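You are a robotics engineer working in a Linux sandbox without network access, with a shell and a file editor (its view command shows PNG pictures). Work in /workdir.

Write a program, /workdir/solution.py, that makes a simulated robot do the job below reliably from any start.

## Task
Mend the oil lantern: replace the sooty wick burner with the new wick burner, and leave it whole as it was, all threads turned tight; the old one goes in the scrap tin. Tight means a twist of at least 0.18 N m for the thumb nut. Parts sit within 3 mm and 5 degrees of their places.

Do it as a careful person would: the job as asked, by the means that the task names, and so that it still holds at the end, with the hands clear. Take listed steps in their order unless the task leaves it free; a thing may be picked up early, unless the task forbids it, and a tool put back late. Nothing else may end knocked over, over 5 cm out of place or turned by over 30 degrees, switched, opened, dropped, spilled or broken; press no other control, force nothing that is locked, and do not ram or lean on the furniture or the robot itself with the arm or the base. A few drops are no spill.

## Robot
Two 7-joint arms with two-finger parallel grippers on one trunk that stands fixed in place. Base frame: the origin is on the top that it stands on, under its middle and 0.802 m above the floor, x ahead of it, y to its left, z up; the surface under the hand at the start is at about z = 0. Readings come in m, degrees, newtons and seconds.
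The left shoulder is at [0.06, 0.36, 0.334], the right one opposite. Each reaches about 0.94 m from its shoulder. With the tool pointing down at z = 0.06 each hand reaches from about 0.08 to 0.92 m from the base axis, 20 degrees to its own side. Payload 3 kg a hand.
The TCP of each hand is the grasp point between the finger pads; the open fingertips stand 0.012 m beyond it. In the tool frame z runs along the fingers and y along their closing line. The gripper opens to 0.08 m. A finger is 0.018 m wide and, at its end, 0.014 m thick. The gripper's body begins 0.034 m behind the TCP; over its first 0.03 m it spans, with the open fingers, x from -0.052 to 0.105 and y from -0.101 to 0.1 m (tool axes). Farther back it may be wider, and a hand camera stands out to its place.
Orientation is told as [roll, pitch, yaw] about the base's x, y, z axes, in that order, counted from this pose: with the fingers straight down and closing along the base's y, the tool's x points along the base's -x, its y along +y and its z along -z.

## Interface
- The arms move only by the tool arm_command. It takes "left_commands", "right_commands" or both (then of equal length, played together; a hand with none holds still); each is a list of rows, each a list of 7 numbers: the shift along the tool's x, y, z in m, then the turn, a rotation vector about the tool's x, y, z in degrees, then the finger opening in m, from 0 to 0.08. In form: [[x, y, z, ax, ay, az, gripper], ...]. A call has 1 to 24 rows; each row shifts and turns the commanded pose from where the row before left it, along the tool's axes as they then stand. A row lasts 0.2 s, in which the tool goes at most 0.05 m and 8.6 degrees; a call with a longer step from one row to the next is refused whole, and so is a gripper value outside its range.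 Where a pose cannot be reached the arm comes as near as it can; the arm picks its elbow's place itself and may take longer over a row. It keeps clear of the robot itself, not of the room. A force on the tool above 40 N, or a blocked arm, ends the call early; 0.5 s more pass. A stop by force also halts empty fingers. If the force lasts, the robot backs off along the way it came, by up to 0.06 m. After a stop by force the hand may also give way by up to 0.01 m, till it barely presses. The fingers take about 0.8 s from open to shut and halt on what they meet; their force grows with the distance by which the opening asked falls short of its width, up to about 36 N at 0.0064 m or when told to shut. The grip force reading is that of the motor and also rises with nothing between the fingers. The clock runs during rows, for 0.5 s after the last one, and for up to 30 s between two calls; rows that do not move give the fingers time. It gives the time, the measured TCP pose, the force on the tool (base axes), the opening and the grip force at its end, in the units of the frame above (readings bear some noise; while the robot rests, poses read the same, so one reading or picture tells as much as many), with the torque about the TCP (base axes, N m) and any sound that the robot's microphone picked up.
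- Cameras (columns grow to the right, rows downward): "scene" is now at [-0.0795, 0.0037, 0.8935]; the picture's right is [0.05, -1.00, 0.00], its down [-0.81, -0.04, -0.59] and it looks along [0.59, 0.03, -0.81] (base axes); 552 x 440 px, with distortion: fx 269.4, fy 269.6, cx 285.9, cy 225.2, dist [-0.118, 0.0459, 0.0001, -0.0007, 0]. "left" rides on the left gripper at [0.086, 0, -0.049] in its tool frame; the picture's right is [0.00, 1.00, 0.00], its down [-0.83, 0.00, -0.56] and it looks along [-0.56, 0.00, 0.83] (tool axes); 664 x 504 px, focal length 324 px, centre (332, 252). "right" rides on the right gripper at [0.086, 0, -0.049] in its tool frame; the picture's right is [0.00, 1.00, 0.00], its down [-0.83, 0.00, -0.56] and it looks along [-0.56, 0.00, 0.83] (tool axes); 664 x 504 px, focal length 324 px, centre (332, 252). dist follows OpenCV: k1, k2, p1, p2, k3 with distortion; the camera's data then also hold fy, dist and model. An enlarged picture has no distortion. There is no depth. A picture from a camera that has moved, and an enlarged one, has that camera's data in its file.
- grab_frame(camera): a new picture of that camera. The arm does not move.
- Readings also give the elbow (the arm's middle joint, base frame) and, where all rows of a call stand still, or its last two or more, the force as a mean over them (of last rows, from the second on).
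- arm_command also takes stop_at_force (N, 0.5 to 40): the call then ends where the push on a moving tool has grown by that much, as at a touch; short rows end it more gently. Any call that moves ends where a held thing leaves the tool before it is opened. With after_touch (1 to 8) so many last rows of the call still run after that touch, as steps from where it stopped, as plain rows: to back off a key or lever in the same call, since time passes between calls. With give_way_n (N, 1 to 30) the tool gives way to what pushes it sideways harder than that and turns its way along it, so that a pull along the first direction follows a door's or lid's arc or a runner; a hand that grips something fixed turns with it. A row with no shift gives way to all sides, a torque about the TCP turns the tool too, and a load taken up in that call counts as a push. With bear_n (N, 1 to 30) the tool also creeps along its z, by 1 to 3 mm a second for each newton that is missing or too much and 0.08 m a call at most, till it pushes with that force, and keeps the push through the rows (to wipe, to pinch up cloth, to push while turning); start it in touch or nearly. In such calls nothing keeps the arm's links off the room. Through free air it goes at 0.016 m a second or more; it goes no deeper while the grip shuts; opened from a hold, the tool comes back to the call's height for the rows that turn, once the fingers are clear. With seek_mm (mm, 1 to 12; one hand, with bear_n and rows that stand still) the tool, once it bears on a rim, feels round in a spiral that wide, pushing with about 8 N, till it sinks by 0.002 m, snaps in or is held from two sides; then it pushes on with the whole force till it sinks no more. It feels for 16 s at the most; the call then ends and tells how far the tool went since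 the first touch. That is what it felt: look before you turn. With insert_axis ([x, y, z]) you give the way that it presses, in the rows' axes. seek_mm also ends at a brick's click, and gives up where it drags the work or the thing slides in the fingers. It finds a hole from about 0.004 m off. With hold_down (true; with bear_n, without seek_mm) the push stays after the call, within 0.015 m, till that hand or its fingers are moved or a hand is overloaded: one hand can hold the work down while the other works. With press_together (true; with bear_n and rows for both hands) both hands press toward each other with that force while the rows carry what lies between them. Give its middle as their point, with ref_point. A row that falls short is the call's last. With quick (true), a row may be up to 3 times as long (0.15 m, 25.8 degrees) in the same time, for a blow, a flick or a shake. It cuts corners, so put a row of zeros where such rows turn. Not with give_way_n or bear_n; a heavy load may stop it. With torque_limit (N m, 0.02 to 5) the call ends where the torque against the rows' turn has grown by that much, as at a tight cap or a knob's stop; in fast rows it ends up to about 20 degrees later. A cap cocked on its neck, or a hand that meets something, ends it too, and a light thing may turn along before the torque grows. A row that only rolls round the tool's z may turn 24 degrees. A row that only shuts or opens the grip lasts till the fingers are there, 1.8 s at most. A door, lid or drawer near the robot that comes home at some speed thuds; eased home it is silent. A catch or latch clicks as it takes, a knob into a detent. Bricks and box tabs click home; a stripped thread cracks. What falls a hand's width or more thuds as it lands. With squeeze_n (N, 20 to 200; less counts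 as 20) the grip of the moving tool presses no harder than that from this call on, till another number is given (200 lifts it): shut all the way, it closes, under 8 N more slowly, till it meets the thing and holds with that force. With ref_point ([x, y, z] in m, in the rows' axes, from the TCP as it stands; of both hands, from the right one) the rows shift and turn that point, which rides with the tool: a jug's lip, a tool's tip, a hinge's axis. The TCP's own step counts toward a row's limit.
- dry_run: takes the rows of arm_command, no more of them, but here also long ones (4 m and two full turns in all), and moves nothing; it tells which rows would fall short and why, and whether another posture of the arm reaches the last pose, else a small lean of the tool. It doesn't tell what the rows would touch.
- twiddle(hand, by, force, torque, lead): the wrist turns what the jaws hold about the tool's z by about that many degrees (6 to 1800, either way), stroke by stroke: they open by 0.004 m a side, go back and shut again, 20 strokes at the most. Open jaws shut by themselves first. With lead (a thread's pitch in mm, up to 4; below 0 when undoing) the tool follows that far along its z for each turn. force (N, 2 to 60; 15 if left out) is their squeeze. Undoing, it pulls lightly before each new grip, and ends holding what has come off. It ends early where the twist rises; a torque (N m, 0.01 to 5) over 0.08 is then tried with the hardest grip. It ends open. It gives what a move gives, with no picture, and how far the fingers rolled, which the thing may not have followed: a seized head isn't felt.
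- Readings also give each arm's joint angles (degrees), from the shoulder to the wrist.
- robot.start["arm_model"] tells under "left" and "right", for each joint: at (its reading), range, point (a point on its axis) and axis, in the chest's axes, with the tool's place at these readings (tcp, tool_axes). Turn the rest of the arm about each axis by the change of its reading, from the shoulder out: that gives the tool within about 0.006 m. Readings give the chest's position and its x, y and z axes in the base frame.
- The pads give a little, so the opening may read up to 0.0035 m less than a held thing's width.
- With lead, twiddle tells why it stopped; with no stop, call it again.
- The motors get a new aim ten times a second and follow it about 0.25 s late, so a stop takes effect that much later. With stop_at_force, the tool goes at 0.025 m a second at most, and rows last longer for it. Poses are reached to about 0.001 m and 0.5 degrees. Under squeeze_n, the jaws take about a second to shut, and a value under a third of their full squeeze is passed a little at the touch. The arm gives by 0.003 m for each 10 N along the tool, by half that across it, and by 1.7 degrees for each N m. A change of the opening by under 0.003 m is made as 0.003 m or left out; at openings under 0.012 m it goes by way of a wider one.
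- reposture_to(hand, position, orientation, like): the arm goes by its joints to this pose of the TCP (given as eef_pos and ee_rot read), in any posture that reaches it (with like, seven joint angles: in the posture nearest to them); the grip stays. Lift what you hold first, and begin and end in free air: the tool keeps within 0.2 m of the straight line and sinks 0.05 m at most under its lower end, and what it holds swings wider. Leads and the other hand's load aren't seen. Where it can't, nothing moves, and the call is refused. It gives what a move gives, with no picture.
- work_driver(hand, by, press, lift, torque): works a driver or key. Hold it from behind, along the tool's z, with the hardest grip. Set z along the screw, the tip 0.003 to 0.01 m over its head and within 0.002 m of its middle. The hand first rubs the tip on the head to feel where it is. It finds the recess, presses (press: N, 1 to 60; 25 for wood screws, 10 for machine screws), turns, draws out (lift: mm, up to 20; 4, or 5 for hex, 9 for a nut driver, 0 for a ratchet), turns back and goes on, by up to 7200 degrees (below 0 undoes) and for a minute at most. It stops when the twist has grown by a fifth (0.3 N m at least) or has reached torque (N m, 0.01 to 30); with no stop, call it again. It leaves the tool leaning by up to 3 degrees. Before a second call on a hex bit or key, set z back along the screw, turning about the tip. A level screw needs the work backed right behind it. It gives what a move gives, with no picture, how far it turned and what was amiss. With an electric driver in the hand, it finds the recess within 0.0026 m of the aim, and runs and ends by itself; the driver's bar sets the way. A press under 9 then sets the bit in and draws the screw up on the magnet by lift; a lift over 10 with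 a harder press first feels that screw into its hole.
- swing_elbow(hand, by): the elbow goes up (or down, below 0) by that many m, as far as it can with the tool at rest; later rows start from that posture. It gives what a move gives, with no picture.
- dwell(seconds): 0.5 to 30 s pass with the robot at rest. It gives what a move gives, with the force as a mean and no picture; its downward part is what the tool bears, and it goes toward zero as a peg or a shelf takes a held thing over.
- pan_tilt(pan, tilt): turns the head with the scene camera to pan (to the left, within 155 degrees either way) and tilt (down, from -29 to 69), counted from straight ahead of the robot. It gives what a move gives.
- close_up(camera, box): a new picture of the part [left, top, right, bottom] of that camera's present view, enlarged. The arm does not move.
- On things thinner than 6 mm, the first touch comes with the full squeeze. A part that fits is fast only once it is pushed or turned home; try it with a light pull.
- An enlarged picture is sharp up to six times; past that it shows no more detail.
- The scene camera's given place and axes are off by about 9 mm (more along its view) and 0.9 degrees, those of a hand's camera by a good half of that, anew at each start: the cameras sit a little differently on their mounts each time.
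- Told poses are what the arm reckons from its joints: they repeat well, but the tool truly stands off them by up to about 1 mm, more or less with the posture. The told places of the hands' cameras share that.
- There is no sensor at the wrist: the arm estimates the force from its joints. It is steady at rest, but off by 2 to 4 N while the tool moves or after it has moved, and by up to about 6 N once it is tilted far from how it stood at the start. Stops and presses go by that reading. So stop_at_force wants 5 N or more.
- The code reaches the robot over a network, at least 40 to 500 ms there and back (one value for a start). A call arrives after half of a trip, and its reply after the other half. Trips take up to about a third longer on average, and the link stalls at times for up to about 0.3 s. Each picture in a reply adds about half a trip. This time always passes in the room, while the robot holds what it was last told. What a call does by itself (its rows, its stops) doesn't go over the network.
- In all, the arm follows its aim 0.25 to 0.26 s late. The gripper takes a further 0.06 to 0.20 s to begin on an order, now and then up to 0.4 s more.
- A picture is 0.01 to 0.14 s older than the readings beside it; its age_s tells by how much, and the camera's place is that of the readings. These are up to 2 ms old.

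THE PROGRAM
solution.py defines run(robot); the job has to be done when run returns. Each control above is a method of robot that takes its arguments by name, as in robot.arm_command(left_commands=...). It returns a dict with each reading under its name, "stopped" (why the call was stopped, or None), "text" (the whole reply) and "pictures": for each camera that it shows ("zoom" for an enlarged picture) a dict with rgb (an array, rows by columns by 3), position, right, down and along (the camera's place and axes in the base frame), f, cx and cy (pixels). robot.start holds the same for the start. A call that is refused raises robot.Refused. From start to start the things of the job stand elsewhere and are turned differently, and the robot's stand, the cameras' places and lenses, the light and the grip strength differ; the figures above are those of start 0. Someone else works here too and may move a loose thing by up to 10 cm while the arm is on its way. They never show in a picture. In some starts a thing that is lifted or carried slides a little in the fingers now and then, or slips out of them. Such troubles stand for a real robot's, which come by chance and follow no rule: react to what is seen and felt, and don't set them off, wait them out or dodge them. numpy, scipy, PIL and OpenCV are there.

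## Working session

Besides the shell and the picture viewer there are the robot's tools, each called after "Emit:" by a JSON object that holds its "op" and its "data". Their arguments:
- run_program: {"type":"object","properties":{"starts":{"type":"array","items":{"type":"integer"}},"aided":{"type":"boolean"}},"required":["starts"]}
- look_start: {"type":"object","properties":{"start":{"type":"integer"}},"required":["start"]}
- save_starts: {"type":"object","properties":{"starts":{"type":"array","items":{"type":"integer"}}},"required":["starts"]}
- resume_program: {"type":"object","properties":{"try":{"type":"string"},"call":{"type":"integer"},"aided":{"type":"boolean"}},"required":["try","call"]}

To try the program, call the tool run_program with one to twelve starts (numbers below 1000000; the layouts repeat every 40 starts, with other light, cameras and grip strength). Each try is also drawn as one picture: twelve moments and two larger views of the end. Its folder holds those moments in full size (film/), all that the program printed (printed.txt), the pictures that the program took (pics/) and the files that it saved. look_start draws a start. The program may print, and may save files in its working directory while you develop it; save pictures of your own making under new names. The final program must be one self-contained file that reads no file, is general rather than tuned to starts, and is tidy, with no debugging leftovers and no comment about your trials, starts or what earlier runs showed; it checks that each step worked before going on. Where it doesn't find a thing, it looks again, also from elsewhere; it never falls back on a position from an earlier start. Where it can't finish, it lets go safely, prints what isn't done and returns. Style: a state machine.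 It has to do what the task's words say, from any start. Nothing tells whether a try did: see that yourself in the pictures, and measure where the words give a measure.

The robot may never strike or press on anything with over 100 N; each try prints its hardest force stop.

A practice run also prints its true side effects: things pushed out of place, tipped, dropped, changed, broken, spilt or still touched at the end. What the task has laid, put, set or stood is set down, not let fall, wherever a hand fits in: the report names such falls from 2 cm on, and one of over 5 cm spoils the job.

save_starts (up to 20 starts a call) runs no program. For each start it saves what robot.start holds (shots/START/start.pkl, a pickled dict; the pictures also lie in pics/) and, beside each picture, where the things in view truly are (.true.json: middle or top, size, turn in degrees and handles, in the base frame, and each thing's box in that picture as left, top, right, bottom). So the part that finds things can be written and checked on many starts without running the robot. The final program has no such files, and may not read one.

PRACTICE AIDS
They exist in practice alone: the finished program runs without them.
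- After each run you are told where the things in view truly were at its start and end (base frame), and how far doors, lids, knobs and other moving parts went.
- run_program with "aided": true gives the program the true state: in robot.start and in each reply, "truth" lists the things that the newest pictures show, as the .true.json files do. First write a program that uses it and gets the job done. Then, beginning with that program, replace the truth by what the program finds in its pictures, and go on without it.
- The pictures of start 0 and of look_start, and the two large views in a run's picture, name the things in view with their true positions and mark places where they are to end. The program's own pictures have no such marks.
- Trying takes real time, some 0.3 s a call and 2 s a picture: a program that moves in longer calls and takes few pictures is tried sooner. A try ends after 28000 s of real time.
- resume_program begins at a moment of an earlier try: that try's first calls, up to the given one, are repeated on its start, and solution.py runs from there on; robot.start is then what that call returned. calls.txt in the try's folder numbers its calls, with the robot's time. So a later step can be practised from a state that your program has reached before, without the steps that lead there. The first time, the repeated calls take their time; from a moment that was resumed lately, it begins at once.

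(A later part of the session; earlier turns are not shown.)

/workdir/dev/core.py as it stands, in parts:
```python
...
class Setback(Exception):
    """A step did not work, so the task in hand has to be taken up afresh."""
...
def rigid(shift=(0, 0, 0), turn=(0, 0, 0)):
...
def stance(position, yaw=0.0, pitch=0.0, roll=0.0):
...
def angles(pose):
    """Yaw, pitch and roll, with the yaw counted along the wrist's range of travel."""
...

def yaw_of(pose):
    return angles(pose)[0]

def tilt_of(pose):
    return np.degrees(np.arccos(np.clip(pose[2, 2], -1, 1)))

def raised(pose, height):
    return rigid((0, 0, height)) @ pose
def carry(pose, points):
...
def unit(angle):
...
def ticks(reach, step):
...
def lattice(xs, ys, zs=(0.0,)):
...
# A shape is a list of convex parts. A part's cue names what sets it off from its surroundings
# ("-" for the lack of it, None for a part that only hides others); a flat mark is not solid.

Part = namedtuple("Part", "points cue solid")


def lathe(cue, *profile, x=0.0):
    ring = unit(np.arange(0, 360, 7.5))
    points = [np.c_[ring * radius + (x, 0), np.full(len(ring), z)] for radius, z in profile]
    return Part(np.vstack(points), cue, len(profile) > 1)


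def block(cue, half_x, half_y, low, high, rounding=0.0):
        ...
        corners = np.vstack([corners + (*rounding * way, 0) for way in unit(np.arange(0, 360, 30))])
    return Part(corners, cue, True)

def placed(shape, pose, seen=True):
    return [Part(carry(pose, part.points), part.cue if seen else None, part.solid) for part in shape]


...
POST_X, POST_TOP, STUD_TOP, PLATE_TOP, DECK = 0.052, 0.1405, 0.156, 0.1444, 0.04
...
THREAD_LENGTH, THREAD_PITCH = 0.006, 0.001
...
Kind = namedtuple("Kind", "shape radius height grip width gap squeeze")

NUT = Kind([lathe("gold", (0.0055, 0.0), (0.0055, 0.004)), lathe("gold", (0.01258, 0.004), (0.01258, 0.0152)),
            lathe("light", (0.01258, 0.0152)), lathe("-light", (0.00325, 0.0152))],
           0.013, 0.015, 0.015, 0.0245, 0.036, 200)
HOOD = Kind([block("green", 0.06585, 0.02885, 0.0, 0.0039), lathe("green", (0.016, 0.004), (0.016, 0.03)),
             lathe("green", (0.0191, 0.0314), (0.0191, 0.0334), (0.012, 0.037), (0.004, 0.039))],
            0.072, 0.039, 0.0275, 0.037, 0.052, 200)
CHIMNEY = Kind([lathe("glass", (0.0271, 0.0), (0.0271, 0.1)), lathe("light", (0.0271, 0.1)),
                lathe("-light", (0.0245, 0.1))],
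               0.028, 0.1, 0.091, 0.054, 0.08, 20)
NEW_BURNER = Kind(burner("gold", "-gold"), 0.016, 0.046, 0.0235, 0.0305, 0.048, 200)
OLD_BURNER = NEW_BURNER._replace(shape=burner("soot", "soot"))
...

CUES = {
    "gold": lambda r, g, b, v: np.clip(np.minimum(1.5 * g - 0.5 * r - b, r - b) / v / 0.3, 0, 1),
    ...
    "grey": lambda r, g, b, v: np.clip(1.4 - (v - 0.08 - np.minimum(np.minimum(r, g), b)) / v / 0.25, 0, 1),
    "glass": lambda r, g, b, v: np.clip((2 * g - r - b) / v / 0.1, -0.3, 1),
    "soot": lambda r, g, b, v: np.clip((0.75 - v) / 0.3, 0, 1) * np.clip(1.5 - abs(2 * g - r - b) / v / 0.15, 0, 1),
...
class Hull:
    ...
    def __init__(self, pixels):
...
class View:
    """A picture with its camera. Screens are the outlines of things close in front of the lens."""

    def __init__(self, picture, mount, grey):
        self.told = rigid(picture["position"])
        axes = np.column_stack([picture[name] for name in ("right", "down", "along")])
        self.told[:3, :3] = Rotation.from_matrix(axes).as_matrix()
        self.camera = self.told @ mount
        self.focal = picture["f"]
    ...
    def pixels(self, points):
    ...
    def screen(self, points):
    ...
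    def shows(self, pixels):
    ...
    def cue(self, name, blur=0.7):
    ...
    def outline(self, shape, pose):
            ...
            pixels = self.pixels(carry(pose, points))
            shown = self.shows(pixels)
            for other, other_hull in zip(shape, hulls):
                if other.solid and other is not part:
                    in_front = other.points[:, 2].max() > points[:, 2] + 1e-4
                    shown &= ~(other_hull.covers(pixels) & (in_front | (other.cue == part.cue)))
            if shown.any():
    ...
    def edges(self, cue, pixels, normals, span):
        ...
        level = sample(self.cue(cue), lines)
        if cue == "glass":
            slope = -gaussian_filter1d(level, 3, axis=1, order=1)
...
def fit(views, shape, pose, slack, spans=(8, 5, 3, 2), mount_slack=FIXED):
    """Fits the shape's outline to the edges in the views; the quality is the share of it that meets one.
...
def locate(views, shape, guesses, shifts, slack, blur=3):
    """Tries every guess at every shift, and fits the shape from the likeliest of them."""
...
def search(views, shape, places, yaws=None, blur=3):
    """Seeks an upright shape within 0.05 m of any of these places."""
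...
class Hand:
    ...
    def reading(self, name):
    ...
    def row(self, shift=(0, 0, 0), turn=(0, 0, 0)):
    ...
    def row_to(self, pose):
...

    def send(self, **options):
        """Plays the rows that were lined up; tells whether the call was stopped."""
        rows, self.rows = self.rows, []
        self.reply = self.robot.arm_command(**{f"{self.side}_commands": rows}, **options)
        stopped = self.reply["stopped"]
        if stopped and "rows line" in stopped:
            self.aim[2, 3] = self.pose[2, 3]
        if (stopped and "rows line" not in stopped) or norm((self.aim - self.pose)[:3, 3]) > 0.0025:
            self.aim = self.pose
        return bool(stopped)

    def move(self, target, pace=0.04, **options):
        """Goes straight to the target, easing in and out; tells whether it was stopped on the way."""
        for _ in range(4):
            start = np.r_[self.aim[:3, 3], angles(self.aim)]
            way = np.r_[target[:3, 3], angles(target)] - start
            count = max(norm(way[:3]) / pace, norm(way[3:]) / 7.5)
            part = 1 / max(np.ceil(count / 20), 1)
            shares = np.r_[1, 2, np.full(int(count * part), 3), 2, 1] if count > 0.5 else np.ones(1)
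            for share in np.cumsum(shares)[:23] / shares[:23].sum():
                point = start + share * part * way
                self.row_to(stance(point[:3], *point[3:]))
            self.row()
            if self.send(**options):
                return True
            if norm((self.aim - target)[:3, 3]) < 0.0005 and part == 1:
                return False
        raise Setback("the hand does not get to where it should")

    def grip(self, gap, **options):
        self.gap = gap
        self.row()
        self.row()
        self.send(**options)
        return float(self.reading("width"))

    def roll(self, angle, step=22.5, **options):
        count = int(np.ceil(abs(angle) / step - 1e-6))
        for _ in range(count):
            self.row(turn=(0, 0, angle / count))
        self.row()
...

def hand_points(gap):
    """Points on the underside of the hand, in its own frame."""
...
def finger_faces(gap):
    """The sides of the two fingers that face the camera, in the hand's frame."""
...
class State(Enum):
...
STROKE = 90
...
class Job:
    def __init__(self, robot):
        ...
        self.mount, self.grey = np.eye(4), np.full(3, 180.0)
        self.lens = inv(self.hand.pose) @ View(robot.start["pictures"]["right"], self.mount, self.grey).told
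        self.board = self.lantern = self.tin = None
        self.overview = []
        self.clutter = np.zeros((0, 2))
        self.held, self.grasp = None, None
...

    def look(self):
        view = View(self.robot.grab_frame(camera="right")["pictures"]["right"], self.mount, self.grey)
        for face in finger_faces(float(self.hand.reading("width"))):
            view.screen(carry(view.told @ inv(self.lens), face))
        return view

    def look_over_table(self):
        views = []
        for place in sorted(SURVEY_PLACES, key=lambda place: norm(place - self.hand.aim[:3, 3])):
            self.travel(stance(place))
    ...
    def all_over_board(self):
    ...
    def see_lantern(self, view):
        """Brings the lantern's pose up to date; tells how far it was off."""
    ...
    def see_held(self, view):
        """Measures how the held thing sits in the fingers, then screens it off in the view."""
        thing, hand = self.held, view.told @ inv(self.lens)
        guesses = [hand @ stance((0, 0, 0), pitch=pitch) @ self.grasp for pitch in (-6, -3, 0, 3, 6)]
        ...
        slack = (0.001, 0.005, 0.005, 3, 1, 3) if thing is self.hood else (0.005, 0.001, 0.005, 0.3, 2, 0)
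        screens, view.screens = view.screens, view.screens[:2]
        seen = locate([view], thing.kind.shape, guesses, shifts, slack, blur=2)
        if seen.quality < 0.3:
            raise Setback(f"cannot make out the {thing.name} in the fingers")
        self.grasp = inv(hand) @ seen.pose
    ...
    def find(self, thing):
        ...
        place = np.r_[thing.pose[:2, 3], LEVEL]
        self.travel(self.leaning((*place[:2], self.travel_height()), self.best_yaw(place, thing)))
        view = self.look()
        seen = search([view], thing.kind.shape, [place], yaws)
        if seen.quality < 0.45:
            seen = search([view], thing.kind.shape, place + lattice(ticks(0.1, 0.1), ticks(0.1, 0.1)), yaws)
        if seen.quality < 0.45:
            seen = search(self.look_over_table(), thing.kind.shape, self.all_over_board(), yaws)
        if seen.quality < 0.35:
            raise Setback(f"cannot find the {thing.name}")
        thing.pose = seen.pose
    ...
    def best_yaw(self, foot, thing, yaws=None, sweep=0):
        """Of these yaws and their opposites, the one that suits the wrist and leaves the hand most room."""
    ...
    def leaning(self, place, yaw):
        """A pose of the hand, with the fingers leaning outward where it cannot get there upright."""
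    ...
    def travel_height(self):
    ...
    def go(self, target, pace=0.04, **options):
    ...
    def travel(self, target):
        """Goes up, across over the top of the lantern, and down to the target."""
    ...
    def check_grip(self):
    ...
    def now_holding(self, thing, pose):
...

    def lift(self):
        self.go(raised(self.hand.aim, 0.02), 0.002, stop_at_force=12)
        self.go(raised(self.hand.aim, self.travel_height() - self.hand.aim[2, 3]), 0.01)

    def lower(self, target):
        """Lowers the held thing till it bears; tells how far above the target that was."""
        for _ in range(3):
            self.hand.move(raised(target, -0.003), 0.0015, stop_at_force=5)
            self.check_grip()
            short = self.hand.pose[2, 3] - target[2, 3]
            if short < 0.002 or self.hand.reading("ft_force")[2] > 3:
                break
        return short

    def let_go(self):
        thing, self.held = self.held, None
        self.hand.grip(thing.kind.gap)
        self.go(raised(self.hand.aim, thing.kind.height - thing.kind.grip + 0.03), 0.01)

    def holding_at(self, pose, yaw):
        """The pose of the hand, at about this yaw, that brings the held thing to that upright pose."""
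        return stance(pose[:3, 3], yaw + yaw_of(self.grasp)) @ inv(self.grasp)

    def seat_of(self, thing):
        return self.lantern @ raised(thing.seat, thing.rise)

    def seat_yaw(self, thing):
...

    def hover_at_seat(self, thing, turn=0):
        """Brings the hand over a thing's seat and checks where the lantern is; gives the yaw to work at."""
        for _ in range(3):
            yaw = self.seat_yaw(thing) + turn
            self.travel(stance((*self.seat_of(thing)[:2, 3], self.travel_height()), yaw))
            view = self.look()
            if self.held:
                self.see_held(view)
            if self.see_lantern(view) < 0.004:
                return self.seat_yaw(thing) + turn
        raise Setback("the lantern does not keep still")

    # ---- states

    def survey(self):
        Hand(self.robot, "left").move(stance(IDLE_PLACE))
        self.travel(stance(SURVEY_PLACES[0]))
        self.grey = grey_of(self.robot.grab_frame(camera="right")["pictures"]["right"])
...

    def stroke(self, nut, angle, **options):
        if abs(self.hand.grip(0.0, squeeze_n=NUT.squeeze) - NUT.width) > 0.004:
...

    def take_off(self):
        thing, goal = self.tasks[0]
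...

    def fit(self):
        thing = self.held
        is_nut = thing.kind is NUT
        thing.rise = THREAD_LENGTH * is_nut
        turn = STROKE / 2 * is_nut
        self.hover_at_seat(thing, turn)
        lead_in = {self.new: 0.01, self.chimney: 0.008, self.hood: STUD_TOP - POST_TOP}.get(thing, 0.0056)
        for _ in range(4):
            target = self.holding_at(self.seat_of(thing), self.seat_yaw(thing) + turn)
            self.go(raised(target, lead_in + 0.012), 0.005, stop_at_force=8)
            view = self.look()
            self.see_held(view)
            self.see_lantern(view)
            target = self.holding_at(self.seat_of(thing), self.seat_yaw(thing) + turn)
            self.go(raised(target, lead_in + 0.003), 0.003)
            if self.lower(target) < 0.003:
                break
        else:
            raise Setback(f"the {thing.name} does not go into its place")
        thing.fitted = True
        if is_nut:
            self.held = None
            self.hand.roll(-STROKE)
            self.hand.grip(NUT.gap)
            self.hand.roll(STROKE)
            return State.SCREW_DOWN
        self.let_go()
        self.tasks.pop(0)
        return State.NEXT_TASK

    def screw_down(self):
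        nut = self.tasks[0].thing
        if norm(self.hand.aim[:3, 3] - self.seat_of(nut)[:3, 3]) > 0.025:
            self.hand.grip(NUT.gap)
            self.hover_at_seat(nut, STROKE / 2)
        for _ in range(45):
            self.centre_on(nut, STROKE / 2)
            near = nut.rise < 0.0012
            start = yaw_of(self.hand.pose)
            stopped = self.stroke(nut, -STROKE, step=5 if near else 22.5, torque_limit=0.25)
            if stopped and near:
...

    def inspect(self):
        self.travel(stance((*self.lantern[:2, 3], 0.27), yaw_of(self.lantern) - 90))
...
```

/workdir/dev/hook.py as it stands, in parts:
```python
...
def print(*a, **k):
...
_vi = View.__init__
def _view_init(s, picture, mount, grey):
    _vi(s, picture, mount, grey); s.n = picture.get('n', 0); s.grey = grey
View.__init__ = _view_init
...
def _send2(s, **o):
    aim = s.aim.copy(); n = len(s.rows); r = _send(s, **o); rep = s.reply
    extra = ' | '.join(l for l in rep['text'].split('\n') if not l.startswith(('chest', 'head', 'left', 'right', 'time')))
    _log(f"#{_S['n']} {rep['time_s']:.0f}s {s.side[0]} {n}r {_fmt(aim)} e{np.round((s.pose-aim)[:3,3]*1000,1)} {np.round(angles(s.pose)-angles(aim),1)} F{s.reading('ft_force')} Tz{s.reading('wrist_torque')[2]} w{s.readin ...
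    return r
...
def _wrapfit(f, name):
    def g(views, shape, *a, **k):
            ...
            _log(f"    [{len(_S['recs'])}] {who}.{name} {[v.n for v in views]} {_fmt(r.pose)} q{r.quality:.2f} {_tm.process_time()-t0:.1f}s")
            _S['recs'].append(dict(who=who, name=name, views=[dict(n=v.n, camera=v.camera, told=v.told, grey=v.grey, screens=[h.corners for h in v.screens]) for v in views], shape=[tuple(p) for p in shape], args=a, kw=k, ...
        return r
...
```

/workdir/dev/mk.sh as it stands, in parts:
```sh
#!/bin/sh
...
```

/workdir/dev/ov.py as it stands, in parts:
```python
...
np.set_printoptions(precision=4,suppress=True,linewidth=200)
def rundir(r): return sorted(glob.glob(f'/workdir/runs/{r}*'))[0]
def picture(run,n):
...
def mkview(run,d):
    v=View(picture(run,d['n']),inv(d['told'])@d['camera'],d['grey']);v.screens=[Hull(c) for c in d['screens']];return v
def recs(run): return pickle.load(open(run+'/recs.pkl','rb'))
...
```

```bash
cd /workdir/dev; cp core.py core_021.py; python3 - <<'E'
s=open('core.py').read()
def rep(a,b,n=1):
    global s
    assert s.count(a)==n,(s.count(a),a)
    s=s.replace(a,b)
def between(a,b,new):
    global s
    i=s.index(a);j=s.index(b,i)
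    s=s[:i]+new+s[j:]

rep('''# ("-" for the lack of it, None for a part that only hides others); a flat mark is not solid.

Part = namedtuple("Part", "points cue solid")


def lathe(cue, *profile, x=0.0):
    ring = unit(np.arange(0, 360, 7.5))
    points = [np.c_[ring * radius + (x, 0), np.full(len(ring), z)] for radius, z in profile]
    return Part(np.vstack(points), cue, len(profile) > 1)
''','''# ("-" for the lack of it, None for a part that only hides others); a flat mark is not solid.
# Of an arc, only the stretch of outline counts that faces up (1) or down (-1) the shape's axis.

Part = namedtuple("Part", "points cue solid arc", defaults=(True, 0))


def lathe(cue, *profile, x=0.0, arc=0):
    ring = unit(np.arange(0, 360, 7.5))
    points = [np.c_[ring * radius + (x, 0), np.full(len(ring), z)] for radius, z in profile]
    return Part(np.vstack(points), cue, len(profile) > 1, arc)
''')
rep("return Part(corners, cue, True)","return Part(corners, cue)")
rep('''    return [Part(carry(pose, part.points), part.cue if seen else None, part.solid) for part in shape]
''','''    parts = [part._replace(points=carry(pose, part.points)) for part in shape]
    return parts if seen else [Part(part.points, None) for part in parts]
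''')
between('NUT = Kind(','NEW_BURNER = Kind','''NUT = Kind([lathe("gold", (0.0055, 0.0), (0.0055, 0.004)), lathe("gold", (0.01258, 0.004), (0.01258, 0.0152)),
            lathe("light", (0.01258, 0.0152), arc=-1), lathe("-light", (0.00325, 0.0152))],
           0.013, 0.015, 0.017, 0.0245, 0.036, 200)
HOOD = Kind([block("green", 0.06585, 0.02885, 0.0, 0.0039), lathe(None, (0.016, 0.004), (0.0195, 0.028), (0.0195, 0.033))],
            0.072, 0.039, 0.0275, 0.037, 0.052, 200)
CHIMNEY = Kind([lathe("glass", (0.0271, 0.0), arc=-1), lathe("-glass", (0.0245, 0.0), arc=1),
                lathe("-glass", (0.0271, 0.1), arc=-1), lathe("glass", (0.0271, 0.1), arc=1),
                lathe(None, (0.0271, 0.0), (0.0271, 0.1))._replace(solid=False)],
               0.028, 0.1, 0.091, 0.054, 0.08, 20)
''')
rep('''    "glass": lambda r, g, b, v: np.clip((2 * g - r - b) / v / 0.1, -0.3, 1),''','''    "glass": lambda r, g, b, v: np.clip((2 * g - r - b) / v / 0.07, -0.3, 3),''')
rep('''    def __init__(self, picture, mount, grey):
        self.told = rigid(picture["position"])
        axes = np.column_stack([picture[name] for name in ("right", "down", "along")])
        self.told[:3, :3] = Rotation.from_matrix(axes).as_matrix()
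''','''    def __init__(self, picture, hand, mount, grey):
        self.hand = hand
        self.told = rigid(carry(hand, LENS))
        axes = np.column_stack([picture[name] for name in ("right", "down", "along")])
        self.told[:3, :3] = Rotation.from_matrix(axes).as_matrix()
''')
rep('''CUES = {''','''LENS = (-0.086, 0, 0.049)  # in the hand's frame
CUES = {''')
rep('''            shown = self.shows(pixels)
            for other''','''            shown = self.shows(pixels)
            if part.arc:
                way = self.pixels(carry(pose, points + (0, 0, 0.001 * part.arc))) - pixels
                shown &= (way * normals).sum(1) > 0.35 * norm(way, axis=1)
            for other''')
rep('''        if cue == "glass":''','''        if cue.endswith("glass"):''')

between('    def send(self, **options):','def hand_points','''    def send(self, **options):
        """Plays the rows that were lined up; tells whether the call was stopped."""
        rows, self.rows = self.rows, []
        self.reply = self.robot.arm_command(**{f"{self.side}_commands": rows}, **options)
        stopped = self.reply["stopped"]
        if stopped and "row's line" in stopped:
            self.aim[2, 3] = self.pose[2, 3]
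        elif stopped:
            self.aim = self.pose
        return bool(stopped)

    def move(self, target, pace=0.04, **options):
        """Goes straight to the target, easing in and out; tells whether it was stopped on the way.

        Half of what the hand misses its aim by is made good in the next move.
        """
        for _ in range(5):
            start = coordinates(self.aim)
            way = coordinates(target) - start
            count = max(norm(way[:3]) / pace, norm(way[3:]) / 7.5)
            part = 1 / max(np.ceil(count / 19), 1)
            shares = np.r_[1, 2, np.full(int(count * part), 3), 2, 1] if count > 0.5 else np.ones(1)
            for share in np.cumsum(shares) / shares.sum():
                point = start + share * part * way
                self.row_to(stance(point[:3], *point[3:]))
            self.row()
            if self.send(**options):
                return True
            miss = coordinates(self.pose) - coordinates(self.aim)
            arrived = norm(miss[:3]) < 0.002 and norm(miss[3:]) < 1.5
            point = coordinates(self.aim) + (0.5 if arrived else 1) * miss
            self.aim = stance(point[:3], *point[3:])
            if arrived and part == 1:
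                return False
        raise Setback("the hand does not get to where it should")

    def press(self, depth, force):
        """Feels its way straight down; tells whether it met anything."""
        count = int(np.clip(depth / 0.0015, 1, 22))
        for _ in range(count):
            self.row_to(raised(self.aim, -depth / count))
        self.row()
        return self.send(stop_at_force=force)

    def grip(self, gap, **options):
        self.gap = gap
        self.row()
        self.row()
        self.send(**options)
        return float(self.reading("width"))

    def roll(self, angle, step=22.5):
        count = int(np.ceil(abs(angle) / step - 1e-6))
        for _ in range(count):
            self.row(turn=(0, 0, angle / count))
        self.row()


''')
rep('''def yaw_of(pose):''','''def coordinates(pose):
    return np.r_[pose[:3, 3], angles(pose)]


def yaw_of(pose):''')
between('def tilt_of','def raised','')
rep('''        self.lens = inv(self.hand.pose) @ View(robot.start["pictures"]["right"], self.mount, self.grey).told
''','')
between('    def look(self):','    def look_over_table','''    def look(self):
        hand = self.hand
        hand.reply = self.robot.grab_frame(camera="right")
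        view = View(hand.reply["pictures"]["right"], hand.pose, self.mount, self.grey)
        for face in finger_faces(float(hand.reading("width"))):
            view.screen(carry(view.hand, face))
        return view

''')
rep('''        thing, hand = self.held, view.told @ inv(self.lens)''','''        thing, hand = self.held, view.hand''')
rep('''        screens, view.screens = view.screens, view.screens[:2]
''','')
between('    def lift(self):','    def holding_at','''    def lift(self):
        self.go(raised(self.hand.aim, 0.02), 0.002, stop_at_force=12)
        self.go(raised(self.hand.aim, self.travel_height() - self.hand.aim[2, 3]), 0.01)

    def lower(self, target):
        """Lowers the held thing till it bears; tells how far above the target that was."""
        for _ in range(2):
            self.hand.press(self.hand.aim[2, 3] - target[2, 3] + 0.002, 5)
            self.check_grip()
            short = self.hand.pose[2, 3] - target[2, 3]
            if short < 0.002 or self.hand.reading("ft_force")[2] > 3:
                break
        return short

    def open_fingers(self, thing):
        self.hand.row_to(raised(self.hand.aim, max(self.hand.pose[2, 3] - self.hand.aim[2, 3], 0)))
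        self.held = None
        self.hand.grip(thing.kind.gap)

    def let_go(self):
        thing = self.held
        self.open_fingers(thing)
        self.go(raised(self.hand.aim, thing.kind.height - thing.kind.grip + 0.03), 0.01)

''')
rep('''stance(pose[:3, 3], yaw + yaw_of(self.grasp)) @ inv(self.grasp)''','''stance(pose[:3, 3], yaw + 90 * round(yaw_of(self.grasp) / 90)) @ inv(self.grasp)''')
between('    def hover_at_seat','    # ---- states','''    def hover_at_seat(self, thing, turn=0):
        """Brings the hand over a thing's seat and checks where the lantern is; gives the yaw to work at.

        With something in it, the hand goes a little farther, so that the camera sees past that.
        """
        beyond = rigid((0.025 + 0.3 * thing.kind.height if self.held else 0, 0, 0))
        for _ in range(3):
            yaw = self.seat_yaw(thing) + turn
            self.travel(stance((*self.seat_of(thing)[:2, 3], self.travel_height()), yaw) @ beyond)
            view = self.look()
            if self.held:
                self.see_held(view)
            if self.see_lantern(view) < 0.004:
                return self.seat_yaw(thing) + turn
        raise Setback("the lantern does not keep still")

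''')
between('    def stroke(self','    def take_off','''    def pinch(self, nut):
        if abs(self.hand.grip(0.0, squeeze_n=NUT.squeeze) - NUT.width) > 0.004:
            self.hand.grip(NUT.gap)
            raise Setback(f"the fingers did not close on the {nut.name}")

    def roll_back(self, angle):
        self.hand.gap = NUT.gap
        self.hand.row()
        self.hand.roll(angle)
        self.hand.send()

    def unscrew(self):
        nut = self.tasks[0].thing
        self.hand.grip(NUT.gap)
        self.hover_at_seat(nut, -STROKE / 2)
        spare = 0
        for _ in range(24):
            pose = self.centre_on(nut, -STROKE / 2)
            spare += nut.rise > THREAD_LENGTH - 0.0007
            if spare > 3:
                self.pinch(nut)
                self.hand.roll(STROKE / 2)
                self.hand.send()
                self.now_holding(nut, pose)
                self.lift()
                return State.PARK
            for _ in range(2):
                self.pinch(nut)
                self.hand.roll(STROKE)
                self.roll_back(-STROKE)
        raise Setback(f"the {nut.name} does not come loose")

''')
between('    def fit(self):','    def inspect','''    def fit(self):
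        thing = self.held
        is_nut = thing.kind is NUT
        thing.rise = THREAD_LENGTH * is_nut
        turn = STROKE / 2 * is_nut
        lead_in = {self.new: 0.01, self.chimney: 0.008, self.hood: STUD_TOP - POST_TOP}.get(thing, 0.0056)
        yaw = self.hover_at_seat(thing, turn)
        target = self.holding_at(self.seat_of(thing), yaw)
        self.go(raised(target, self.hand.aim[2, 3] - target[2, 3]))
        self.go(raised(target, lead_in + 0.012), 0.005, stop_at_force=8)
        self.see_held(self.look())
        target = self.holding_at(self.seat_of(thing), yaw)
        self.go(raised(target, lead_in + 0.004), 0.002, stop_at_force=8)
        if self.lower(target) > 0.003:
            raise Setback(f"the {thing.name} does not go into its place")
        thing.fitted = True
        if is_nut:
            self.hand.roll(-STROKE)
            self.hand.send(torque_limit=0.25)
            self.open_fingers(thing)
            self.roll_back(yaw - yaw_of(self.hand.aim))
            return State.SCREW_DOWN
        self.let_go()
        self.tasks.pop(0)
        return State.NEXT_TASK

    def screw_down(self):
        nut = self.tasks[0].thing
        if norm(self.hand.aim[:3, 3] - self.seat_of(nut)[:3, 3]) > 0.025:
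            self.hand.grip(NUT.gap)
            self.hover_at_seat(nut, STROKE / 2)
        for _ in range(24):
            self.centre_on(nut, STROKE / 2)
            near, start = nut.rise < 0.0012, yaw_of(self.hand.aim)
            for _ in range(2):
                self.pinch(nut)
                self.hand.roll(-STROKE, 5 if near else 22.5)
                stopped = self.hand.send(torque_limit=0.25)
                if stopped and near:
                    self.robot.dwell(seconds=1)
                    self.hand.roll(-8, 2)
                    self.hand.send()
                    self.hand.grip(NUT.gap)
                    self.go(raised(self.hand.aim, 0.04), 0.01)
                    nut.rise = 0.0
                    self.tasks.pop(0)
                    return State.NEXT_TASK
                self.roll_back(start - yaw_of(self.hand.aim))
        raise Setback(f"the {nut.name} does not tighten")

''')
open('core.py','w').write(s)

h=open('hook.py').read()
h=h.replace('''def _view_init(s, picture, mount, grey):
    _vi(s, picture, mount, grey); s.n = picture.get('n', 0); s.grey = grey''','''def _view_init(s, picture, hand, mount, grey):
    _vi(s, picture, hand, mount, grey); s.n = picture.get('n', 0); s.grey = grey; s.off = np.array(picture['position']) - s.told[:3, 3]''')
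h=h.replace("told=v.told,","told=v.told, hand=v.hand, off=v.off,")
h=h.replace("('chest', 'head', 'left', 'right', 'time')","('chest', 'head', 'left', 'right', 'time', 'stops so far')")
h=h.replace("{o or ''} {extra[:150]}","{' '.join(f'{k[:4]}{v}' for k, v in o.items())} {extra.replace('(right hand)', '')[:110]}")
open('hook.py','w').write(h)
o=open('ov.py').read()
o=o.replace("v=View(picture(run,d['n']),inv(d['told'])@d['camera'],d['grey']);","v=View(picture(run,d['n']),d['hand'] if 'hand' in d else d['told']@inv(LENS0),inv(d['told'])@d['camera'],d['grey']);")
o=o.replace("def rundir","LENS0=np.array([[0,0.8271,0.562,-0.086],[1,0,0,0],[0,0.562,-0.8271,0.049],[0,0,0,1]])\ndef rundir")
open('ov.py','w').write(o)
E
cat > t4.py <<'E'
from ov import *
def F(p): return f"({p[0,3]*1000:.2f},{p[1,3]*1000:.2f},{p[2,3]*1000:.2f}) y{angles(p)[0]:.2f} p{angles(p)[1]:.2f} r{angles(p)[2]:.2f}"
run=rundir('021');R=recs(run);ims=[]
for i in (150,152):
    r=R[i];v=mkview(run,r['views'][0]);v.screens=v.screens[:2];hand=v.hand
    guesses = [hand @ stance((0, 0, 0), pitch=pitch) @ rigid((0,0.001,-0.091)) for pitch in (-6, -3, 0, 3, 6)]
    shifts = lattice(ticks(0.006, 0.001), (0,), ticks(0.009, 0.001)) @ hand[:3, :3].T
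    s=locate([v],CHIMNEY.shape,guesses,shifts,(0.005, 0.001, 0.005, 0.3, 2, 0),blur=2)
    print(F(inv(hand)@s.pose),s.quality);ims.append(draw(v,CHIMNEY.shape,s.pose))
for i in (162,164):
    r=R[i];V=[mkview(run,d) for d in r['views']]
    s=search(V,CHIMNEY.shape,*r['args']);print(F(s.pose),s.quality);ims.append(draw(V[0],CHIMNEY.shape,s.pose))
mont(ims,'/workdir/v/m1.png',2,0.6)
E
python3 t4.py; grep -E "^#(394|402|451) T" ../runs/021_start1/log.txt
```

```text
(-0.19,-0.47,-92.82) y0.00 p-0.20 r-0.17 0.7165775401069518
(-0.17,-0.22,-93.00) y0.00 p-0.15 r-0.02 0.7219251336898396
(667.48,13.42,10.00) y0.00 p0.00 r0.00 0.4424778761061947
(668.15,12.86,10.00) y0.00 p0.00 r0.00 0.7299270072992701
#394 T L(695,-170,10 y63) new(713,-441,10 y78) ch(667,12,39 y67 t1) hd(563,-328,10 y94) n(632,-438,10 y137) n(561,-457,10 y-125) old(695,-169,50 y64) tin(657,164,10 y89)
#402 T L(695,-170,10 y63) new(713,-441,10 y78) ch(666,14,39 y67) hd(563,-328,10 y94) n(632,-438,10 y137) n(561,-457,10 y-125) old(695,-169,50 y64) tin(657,164,10 y89)
#451 T L(695,-170,10 y63) new(695,-170,50 y113) ch(667,12,10 y67) hd(563,-328,10 y94) n(632,-438,10 y137) n(561,-457,10 y-125) old(659,164,14 y47) tin(657,164,10 y89)
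```

View /workdir/v/m1.png

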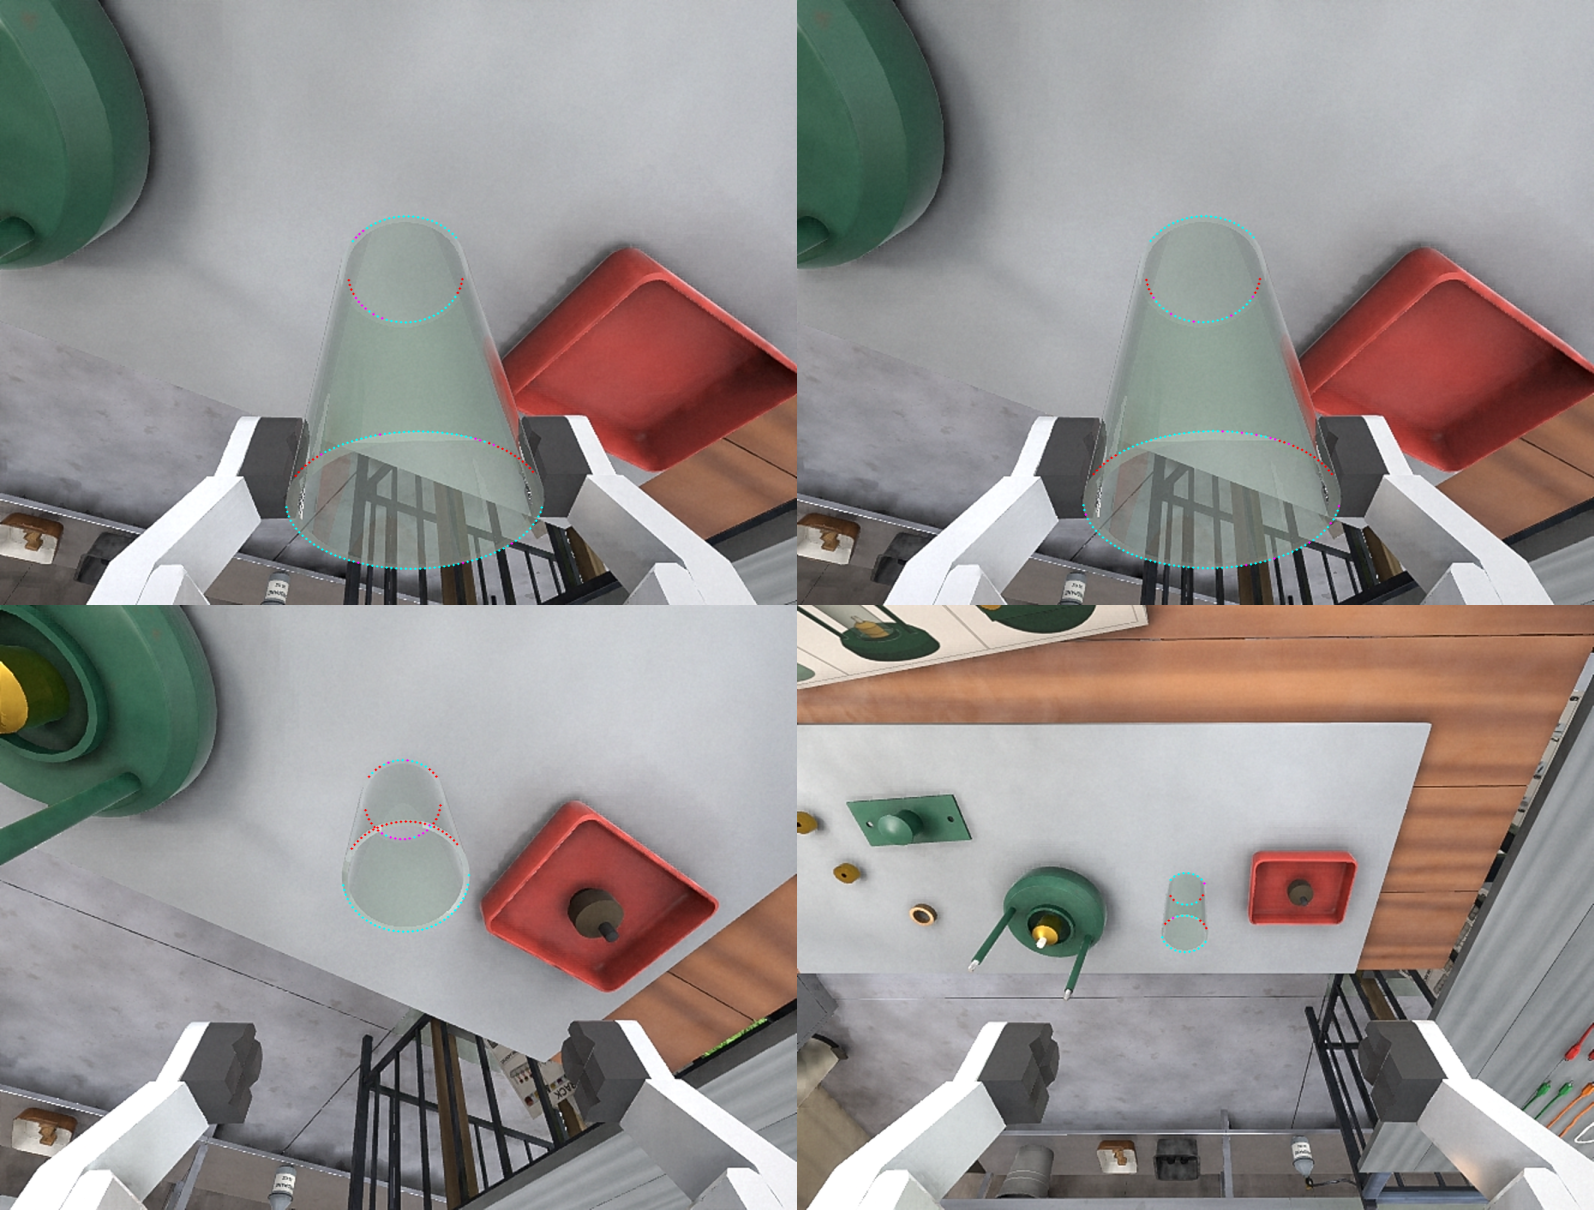

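```bash
cd /workdir/dev; grep -E "^#(393|401|386|387) " ../runs/021_start1/log.txt | cut -c1-130; python3 - <<'E'
s=open('core.py').read()
a='''        self.travel(self.leaning((*place[:2], self.travel_height()), self.best_yaw(place, thing)))
        view = self.look()
        seen = search([view], thing.kind.shape, [place], yaws)
        if seen.quality < 0.45:
            seen = search([view], thing.kind.shape, place + lattice(ticks(0.1, 0.1), ticks(0.1, 0.1)), yaws)
        if seen.quality < 0.45:
            seen = search(self.look_over_table(), thing.kind.shape, self.all_over_board(), yaws)
        if seen.quality < 0.35:'''
b='''        yaw = self.best_yaw(place, thing)
        self.travel(self.leaning((*place[:2] - 0.06 * unit(yaw), self.travel_height()), yaw))
        view = self.look()
        seen = search([view], thing.kind.shape, [place], yaws)
        if seen.quality < 0.4:
            seen = search([view], thing.kind.shape, place + lattice(ticks(0.1, 0.1), ticks(0.1, 0.1)), yaws)
        if seen.quality < 0.4:
            seen = search(self.look_over_table(), thing.kind.shape, self.all_over_board(), yaws)
        if seen.quality < 0.35:'''
assert a in s
s=s.replace(a,b).replace('''        if seen.quality < 0.35:
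            raise Setback(f"the {thing.name} is not where it was")''','''        if seen.quality < 0.3:
            raise Setback(f"the {thing.name} is not where it was")''')
open('core.py','w').write(s)
E
./mk.sh
```

```text
#386 T L(695,-170,10 y63) new(713,-441,10 y78) ch(695,-169,50 y64) hd(563,-328,10 y94) n(632,-438,10 y137) n(561,-457,10 y-125) ol
#387 517s r 17r (695.0,-168.7,141.0) y28.5 p0.0 r0.0 e[-0.8  0.4  0.9] [-0.1 -0.   0.2] F[-1.1 -0.1  2.3] Tz0.06 w80.0/80 {'stop_a
#393 534s r 2r (665.9,13.2,132.0) y31.6 p0.1 r-0.0 e[ 0.  -0.1 -0.7] [ 0.2  0.1 -0.2] F[-0.5 -0.5 -0.8] Tz-0.02 w55.5/0  stops so 
#401 548s r 12r (665.9,13.2,132.0) y31.6 p0.1 r-0.0 e[ 0.   0.4 -0.8] [ 0.2  0.1 -0.1] F[-0.3  0.3  1.1] Tz0.16 w55.5/0  stops so 
built
```

Emit:
{"op": "run_program", "data": {"starts": [1,4], "aided": true}}

```text
start 1: the program crashed; ended at 7 s after 5 calls; force stops 0; side effects: none; picture: runs/022_start1/film.png
truly, at the start (base frame, m): lantern base middle [0.691, -0.18, 0.088], turned 62.0 degrees; new wick burner middle [0.713, -0.441, 0.033], turned 78.0 degrees; glass chimney middle [0.691, -0.18, 0.1], turned 62.0 degrees; lantern hood middle [0.691, -0.18, 0.17], turned 62.0 degrees; thumb nut middle [0.667, -0.226, 0.163], turned 62.0 degrees; thumb nut middle [0.716, -0.134, 0.163], turned 62.0 degrees; sooty wick burner middle [0.691, -0.18, 0.073], turned 62.0 degrees; scrap tin top [0.657, 0.163, 0.014], turned 89.0 degrees; scrap tin middle [0.657, 0.163, 0.025], turned 89.0 degrees; lantern leaflet middle [0.301, -0.24, 0.133], turned 98.0 degrees; grey work board middle [0.639, -0.166, 0.01], turned 89.0 degrees
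truly, at the end (base frame, m): lantern base middle [0.691, -0.18, 0.088], turned 62.0 degrees; new wick burner middle [0.713, -0.441, 0.033], turned 78.0 degrees; glass chimney middle [0.691, -0.18, 0.1], turned 62.0 degrees; lantern hood middle [0.691, -0.18, 0.17], turned 62.0 degrees; thumb nut middle [0.667, -0.226, 0.163], turned 62.0 degrees; thumb nut middle [0.716, -0.134, 0.163], turned 62.0 degrees; sooty wick burner middle [0.691, -0.18, 0.073], turned 62.0 degrees; scrap tin top [0.657, 0.163, 0.014], turned 89.0 degrees; lantern leaflet middle [0.301, -0.24, 0.133], turned 98.0 degrees
Traceback (most recent call last):
  File "solution.py", line 1058, in run
    try: Job(_Proxy(robot)).run()
         ~~~~~~~~~~~~~~~~~~~~~~^^
  File "solution.py", line 507, in run
    state = getattr(self, state.name.lower())()
  File "solution.py", line 1046, in g
    r = f(s)
  File "solution.py", line 752, in survey
    self.overview = self.look_over_table()
                    ~~~~~~~~~~~~~~~~~~~~^^
  File "solution.py", line 533, in look_over_table
    views.append(self.look())
                 ~~~~~~~~~^^
  File "solution.py", line 524, in look
    view = View(hand.reply["pictures"]["right"], hand.pose, self.mount, self.grey)
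                                                 ^^^^^^^^^
  File "solution.py", line 359, in pose
    return stance(self.reading("eef_pos"), *self.reading("ee_rot")[::-1])
                  ~~~~~~~~~~~~^^^^^^^^^^^
  File "solution.py", line 355, in reading
    return np.array(self.reply[f"{self.side}_{name}"])
                    ~~~~~~~~~~^^^^^^^^^^^^^^^^^^^^^^^
KeyError: 'right_eef_pos'

start 4: the program crashed; ended at 7 s after 5 calls; force stops 0; side effects: none; picture: runs/022_start4/film.png
truly, at the start (base frame, m): lantern base middle [0.553, -0.078, 0.088], turned 109.0 degrees; new wick burner middle [0.712, -0.188, 0.033], turned 153.0 degrees; glass chimney middle [0.553, -0.078, 0.1], turned 109.0 degrees; lantern hood middle [0.553, -0.078, 0.17], turned 109.0 degrees; thumb nut middle [0.57, -0.128, 0.163], turned 109.0 degrees; thumb nut middle [0.536, -0.029, 0.163], turned 109.0 degrees; sooty wick burner middle [0.553, -0.078, 0.073], turned 109.0 degrees; scrap tin top [0.597, 0.16, 0.014], turned 90.0 degrees; scrap tin middle [0.597, 0.16, 0.025], turned 90.0 degrees; grey work board middle [0.583, -0.17, 0.01], turned 90.0 degrees
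truly, at the end (base frame, m): lantern base middle [0.553, -0.078, 0.088], turned 109.0 degrees; new wick burner middle [0.712, -0.188, 0.033], turned 153.0 degrees; glass chimney middle [0.553, -0.078, 0.1], turned 109.0 degrees; lantern hood middle [0.553, -0.078, 0.17], turned 109.0 degrees; thumb nut middle [0.57, -0.128, 0.163], turned 109.0 degrees; thumb nut middle [0.536, -0.029, 0.163], turned 109.0 degrees; sooty wick burner middle [0.553, -0.078, 0.073], turned 109.0 degrees; scrap tin top [0.597, 0.16, 0.014], turned 90.0 degrees; lantern leaflet middle [0.25, -0.123, 0.133], turned 82.0 degrees
Traceback (most recent call last):
  File "solution.py", line 1058, in run
    try: Job(_Proxy(robot)).run()
         ~~~~~~~~~~~~~~~~~~~~~~^^
  File "solution.py", line 507, in run
    state = getattr(self, state.name.lower())()
  File "solution.py", line 1046, in g
    r = f(s)
  File "solution.py", line 752, in survey
    self.overview = self.look_over_table()
                    ~~~~~~~~~~~~~~~~~~~~^^
  File "solution.py", line 533, in look_over_table
    views.append(self.look())
                 ~~~~~~~~~^^
  File "solution.py", line 524, in look
    view = View(hand.reply["pictures"]["right"], hand.pose, self.mount, self.grey)
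                                                 ^^^^^^^^^
  File "solution.py", line 359, in pose
    return stance(self.reading("eef_pos"), *self.reading("ee_rot")[::-1])
                  ~~~~~~~~~~~~^^^^^^^^^^^
  File "solution.py", line 355, in reading
    return np.array(self.reply[f"{self.side}_{name}"])
                    ~~~~~~~~~~^^^^^^^^^^^^^^^^^^^^^^^
KeyError: 'right_eef_pos'
```

```bash
cd /workdir/dev; cat > t3.py <<'E'
from ov import *
import re
run=rundir('021');last=None;k=0;out=[]
for l in open(run+'/log.txt'):
    m=re.match(r'#(\d+) \d+s r \d+r \((.*?)\) y(\S+) p(\S+) r(\S+) e\[(.*?)\] \[(.*?)\]',l)
    if m:
        e=np.array(m[6].split(),float);p=(np.array(eval(m[2]))+e)/1000;ea=np.array(m[7].split(),float);a=np.array([m[3],m[4],m[5]],float)+ea;last=stance(p,*a)
    m=re.match(r'#(\d+) T',l)
    if m:
        P=picture(run,int(m[1]));T=rigid(P['position']);T[:3,:3]=np.column_stack([P[n] for n in ('right','down','along')])
        H=T@inv(LENS0)
        out.append((int(m[1]),*(last[:3,3]*1000).round(0),round(yaw_of(last)),*((H-last)[:3,3]*1000).round(1),*(angles(H)-angles(last)).round(2),*e))
for o in out[:30]+out[-40::2]: print(*[f'{x:7.2f}' if 4<i else f'{x:5.0f}' for i,x in enumerate(o)])
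E
python3 t3.py
```

```text
    3   470  -330   420     0    0.40    1.20    0.70    0.10   -0.00    0.04   -0.10   -0.10   -0.40
    5   470  -330   420     0    0.30    1.20    0.60    0.10    0.00    0.04    0.10   -0.00   -0.40
    7   470  -150   420     0    0.10    0.90    0.70    0.09    0.01    0.10    0.20    0.10   -0.20
    9   470    30   420     0    0.10    1.10    0.50    0.10   -0.02    0.06   -0.20    0.30   -0.30
   11   709  -117   289   -20    0.10    1.10    0.60    0.06    0.01    0.00    0.30   -0.10   -0.80
   13   729  -220   290    40   -0.00    1.20    0.70    0.02   -0.06    0.07   -0.30   -0.20    0.10
   15   634  -195   270   110    0.20    0.90    0.70    0.14   -0.07    0.02   -0.20   -0.20   -0.10
   17   682  -125   270   190    0.30    1.20    0.60    0.09    0.02   -0.08    0.10   -0.40    0.00
   19   691  -174   230   160    0.00    0.80    0.70    0.08   -0.09   -0.02   -0.20   -0.20    0.30
   21   691  -174   230    85    0.30    0.80    0.80    0.05   -0.03    0.05    0.20   -0.00   -0.50
   23   692  -174   229    10    0.30    1.00    0.50    0.11   -0.03    0.09    0.50    0.10   -0.60
   26   667  -225   226    17    0.10    1.20    0.70    0.12    0.02    0.11    0.50    0.00   -0.50
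   27   667  -225   226    17    0.10    1.20    0.70    0.12    0.03    0.10    0.50    0.00   -0.50
   29   667  -225   169    17    0.30    0.80    0.60    0.09   -0.07    0.09   -0.10   -0.10   -0.40
   35   667  -224   169    17    0.30    1.10    0.80    0.18   -0.02    0.04   -0.20    0.50   -0.10
   41   667  -225   170    17    0.20    1.00    0.60    0.19   -0.06    0.07    0.30   -0.50   -0.10
   47   666  -225   169    17    0.10    1.20    0.80    0.09   -0.00    0.01   -0.00   -0.50   -0.60
   53   666  -225   170    17    0.30    1.30    0.60    0.10   -0.04    0.08   -0.00   -0.40   -0.40
   59   666  -224   170    16    0.30    1.20    0.60    0.18   -0.02    0.02   -0.10    0.00   -0.60
   65   666  -225   170    17    0.30    1.00    0.80    0.14   -0.01    0.07    0.40   -0.20   -0.20
   71   665  -225   171    17    0.10    1.10    0.50    0.18   -0.00    0.03    0.10   -0.10   -0.20
   77   666  -224   171    16    0.10    1.10    0.60    0.17   -0.01    0.04    0.40    0.40    0.00
   83   665  -225   171    16    0.20    1.00    0.90    0.11   -0.07    0.04   -0.00   -0.20   -0.60
   89   665  -226   172    17    0.10    1.10    0.70    0.14   -0.02    0.04    0.20   -0.20   -0.30
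   95   665  -225   172    16    0.10    1.00    0.60    0.15   -0.07    0.10    0.10    0.20   -0.20
  101   666  -225   172    17    0.20    0.80    0.80    0.11   -0.07    0.10    0.00    0.30   -0.60
  107   666  -225   172    17    0.10    0.70    0.70    0.18   -0.04    0.02    0.20    0.10   -0.50
  113   665  -226   172    17    0.20    0.90    0.90    0.20   -0.11    0.17    0.00   -0.40   -0.30
  119   665  -226   172    17    0.10    0.80    0.70    0.15    0.01    0.08   -0.10   -0.20   -0.60
  125   665  -226   173    17    0.20    1.10    0.70    0.18   -0.03    0.11    0.00   -0.20   -0.10
  354   719  -123   176    17    0.20    1.00    0.50    0.12   -0.03    0.08    0.20   -0.10    0.40
  371   695  -169   226   -27    0.40    1.00    0.60    0.09   -0.02    0.02   -0.20   -0.50   -0.10
  386   694  -168   203    28    0.30    1.30    0.70    0.05   -0.02    0.03   -1.00    0.40    0.30
  398   666    13   132    32    0.20    1.00    0.70    0.04   -0.05    0.10    0.30    0.00   -0.50
  410   695  -168   203    28    0.30    0.90    0.00    0.14   -0.07    0.06   -0.10    0.50    0.30
  430   714  -441   204    -7    0.00    1.30    0.90    0.12    0.03    0.01    1.30   -0.30    0.90
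  439   696  -169   216    29    0.00    1.10    0.60    0.06   -0.06    0.09    0.80    0.20   -0.00
  451   668    12   203    31    0.30    1.60    0.70    0.07   -0.07    0.12    1.10   -0.50    0.00
  456   471  -150   420     0    0.60    1.20    0.70    0.07   -0.00    0.07    1.00    0.10   -0.00
  462   666    13   203    32    0.20    1.00    0.50    0.07   -0.07    0.02   -0.20    0.20   -0.20
  466   471  -150   420     0    0.10    1.00    0.90    0.12   -0.01    0.06    1.10    0.00   -0.20
  472   667    13   202    32    0.20    1.00    0.60    0.09    0.01    0.03    0.20    0.20   -0.80
  476   471  -150   420     0    0.10    1.30    0.70    0.08   -0.05    0.09    1.00   -0.00   -0.40
  482   667    13   202    32    0.00    1.10    0.90    0.05   -0.07    0.10    0.40    0.70   -1.10
  486   471  -150   420     0    0.20    1.40    0.60    0.08   -0.00    0.09    0.80   -0.30   -0.10
  492   666    13   203    32    0.50    0.80    0.80    0.08   -0.04    0.03   -0.40    0.50   -0.20
  500   668    13   202    32    0.10    1.10    0.90    0.04   -0.01    0.04    0.60    0.30   -0.80
  504   471  -150   420     0    0.20    1.50    0.50    0.06   -0.03    0.08    1.00   -0.40   -0.40
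  510   667    13   203    32   -0.30    0.90    0.60    0.04   -0.00    0.09   -0.00    0.00   -0.40
  514   471  -150   420     0    0.30    1.30    0.70    0.10    0.01    0.03    0.70   -0.10   -0.10
```

```bash
cd /workdir/dev; python3 - <<'E'
s=open('core.py').read()
a='''        hand = self.hand
        hand.reply = self.robot.grab_frame(camera="right")
        view = View(hand.reply["pictures"]["right"], hand.pose, self.mount, self.grey)
        for face in finger_faces(float(hand.reading("width"))):
            view.screen(carry(view.hand, face))
'''
b='''        """Takes a picture. The camera's told place is rid of its steady offset from the arm's readings."""
        picture = self.robot.grab_frame(camera="right")["pictures"]["right"]
        self.offsets.append(picture["position"] - carry(self.hand.pose, LENS))
        hand = rigid(self.offsets[-1] - np.median(self.offsets, 0)) @ self.hand.pose
        view = View(picture, hand, self.mount, self.grey)
        for face in finger_faces(float(self.hand.reading("width"))):
            view.screen(carry(hand, face))
'''
assert a in s
s=s.replace(a,b).replace("        self.overview = []\n","        self.overview, self.offsets = [], []\n")
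open('core.py','w').write(s)
E
./mk.sh
```

```text
built
```

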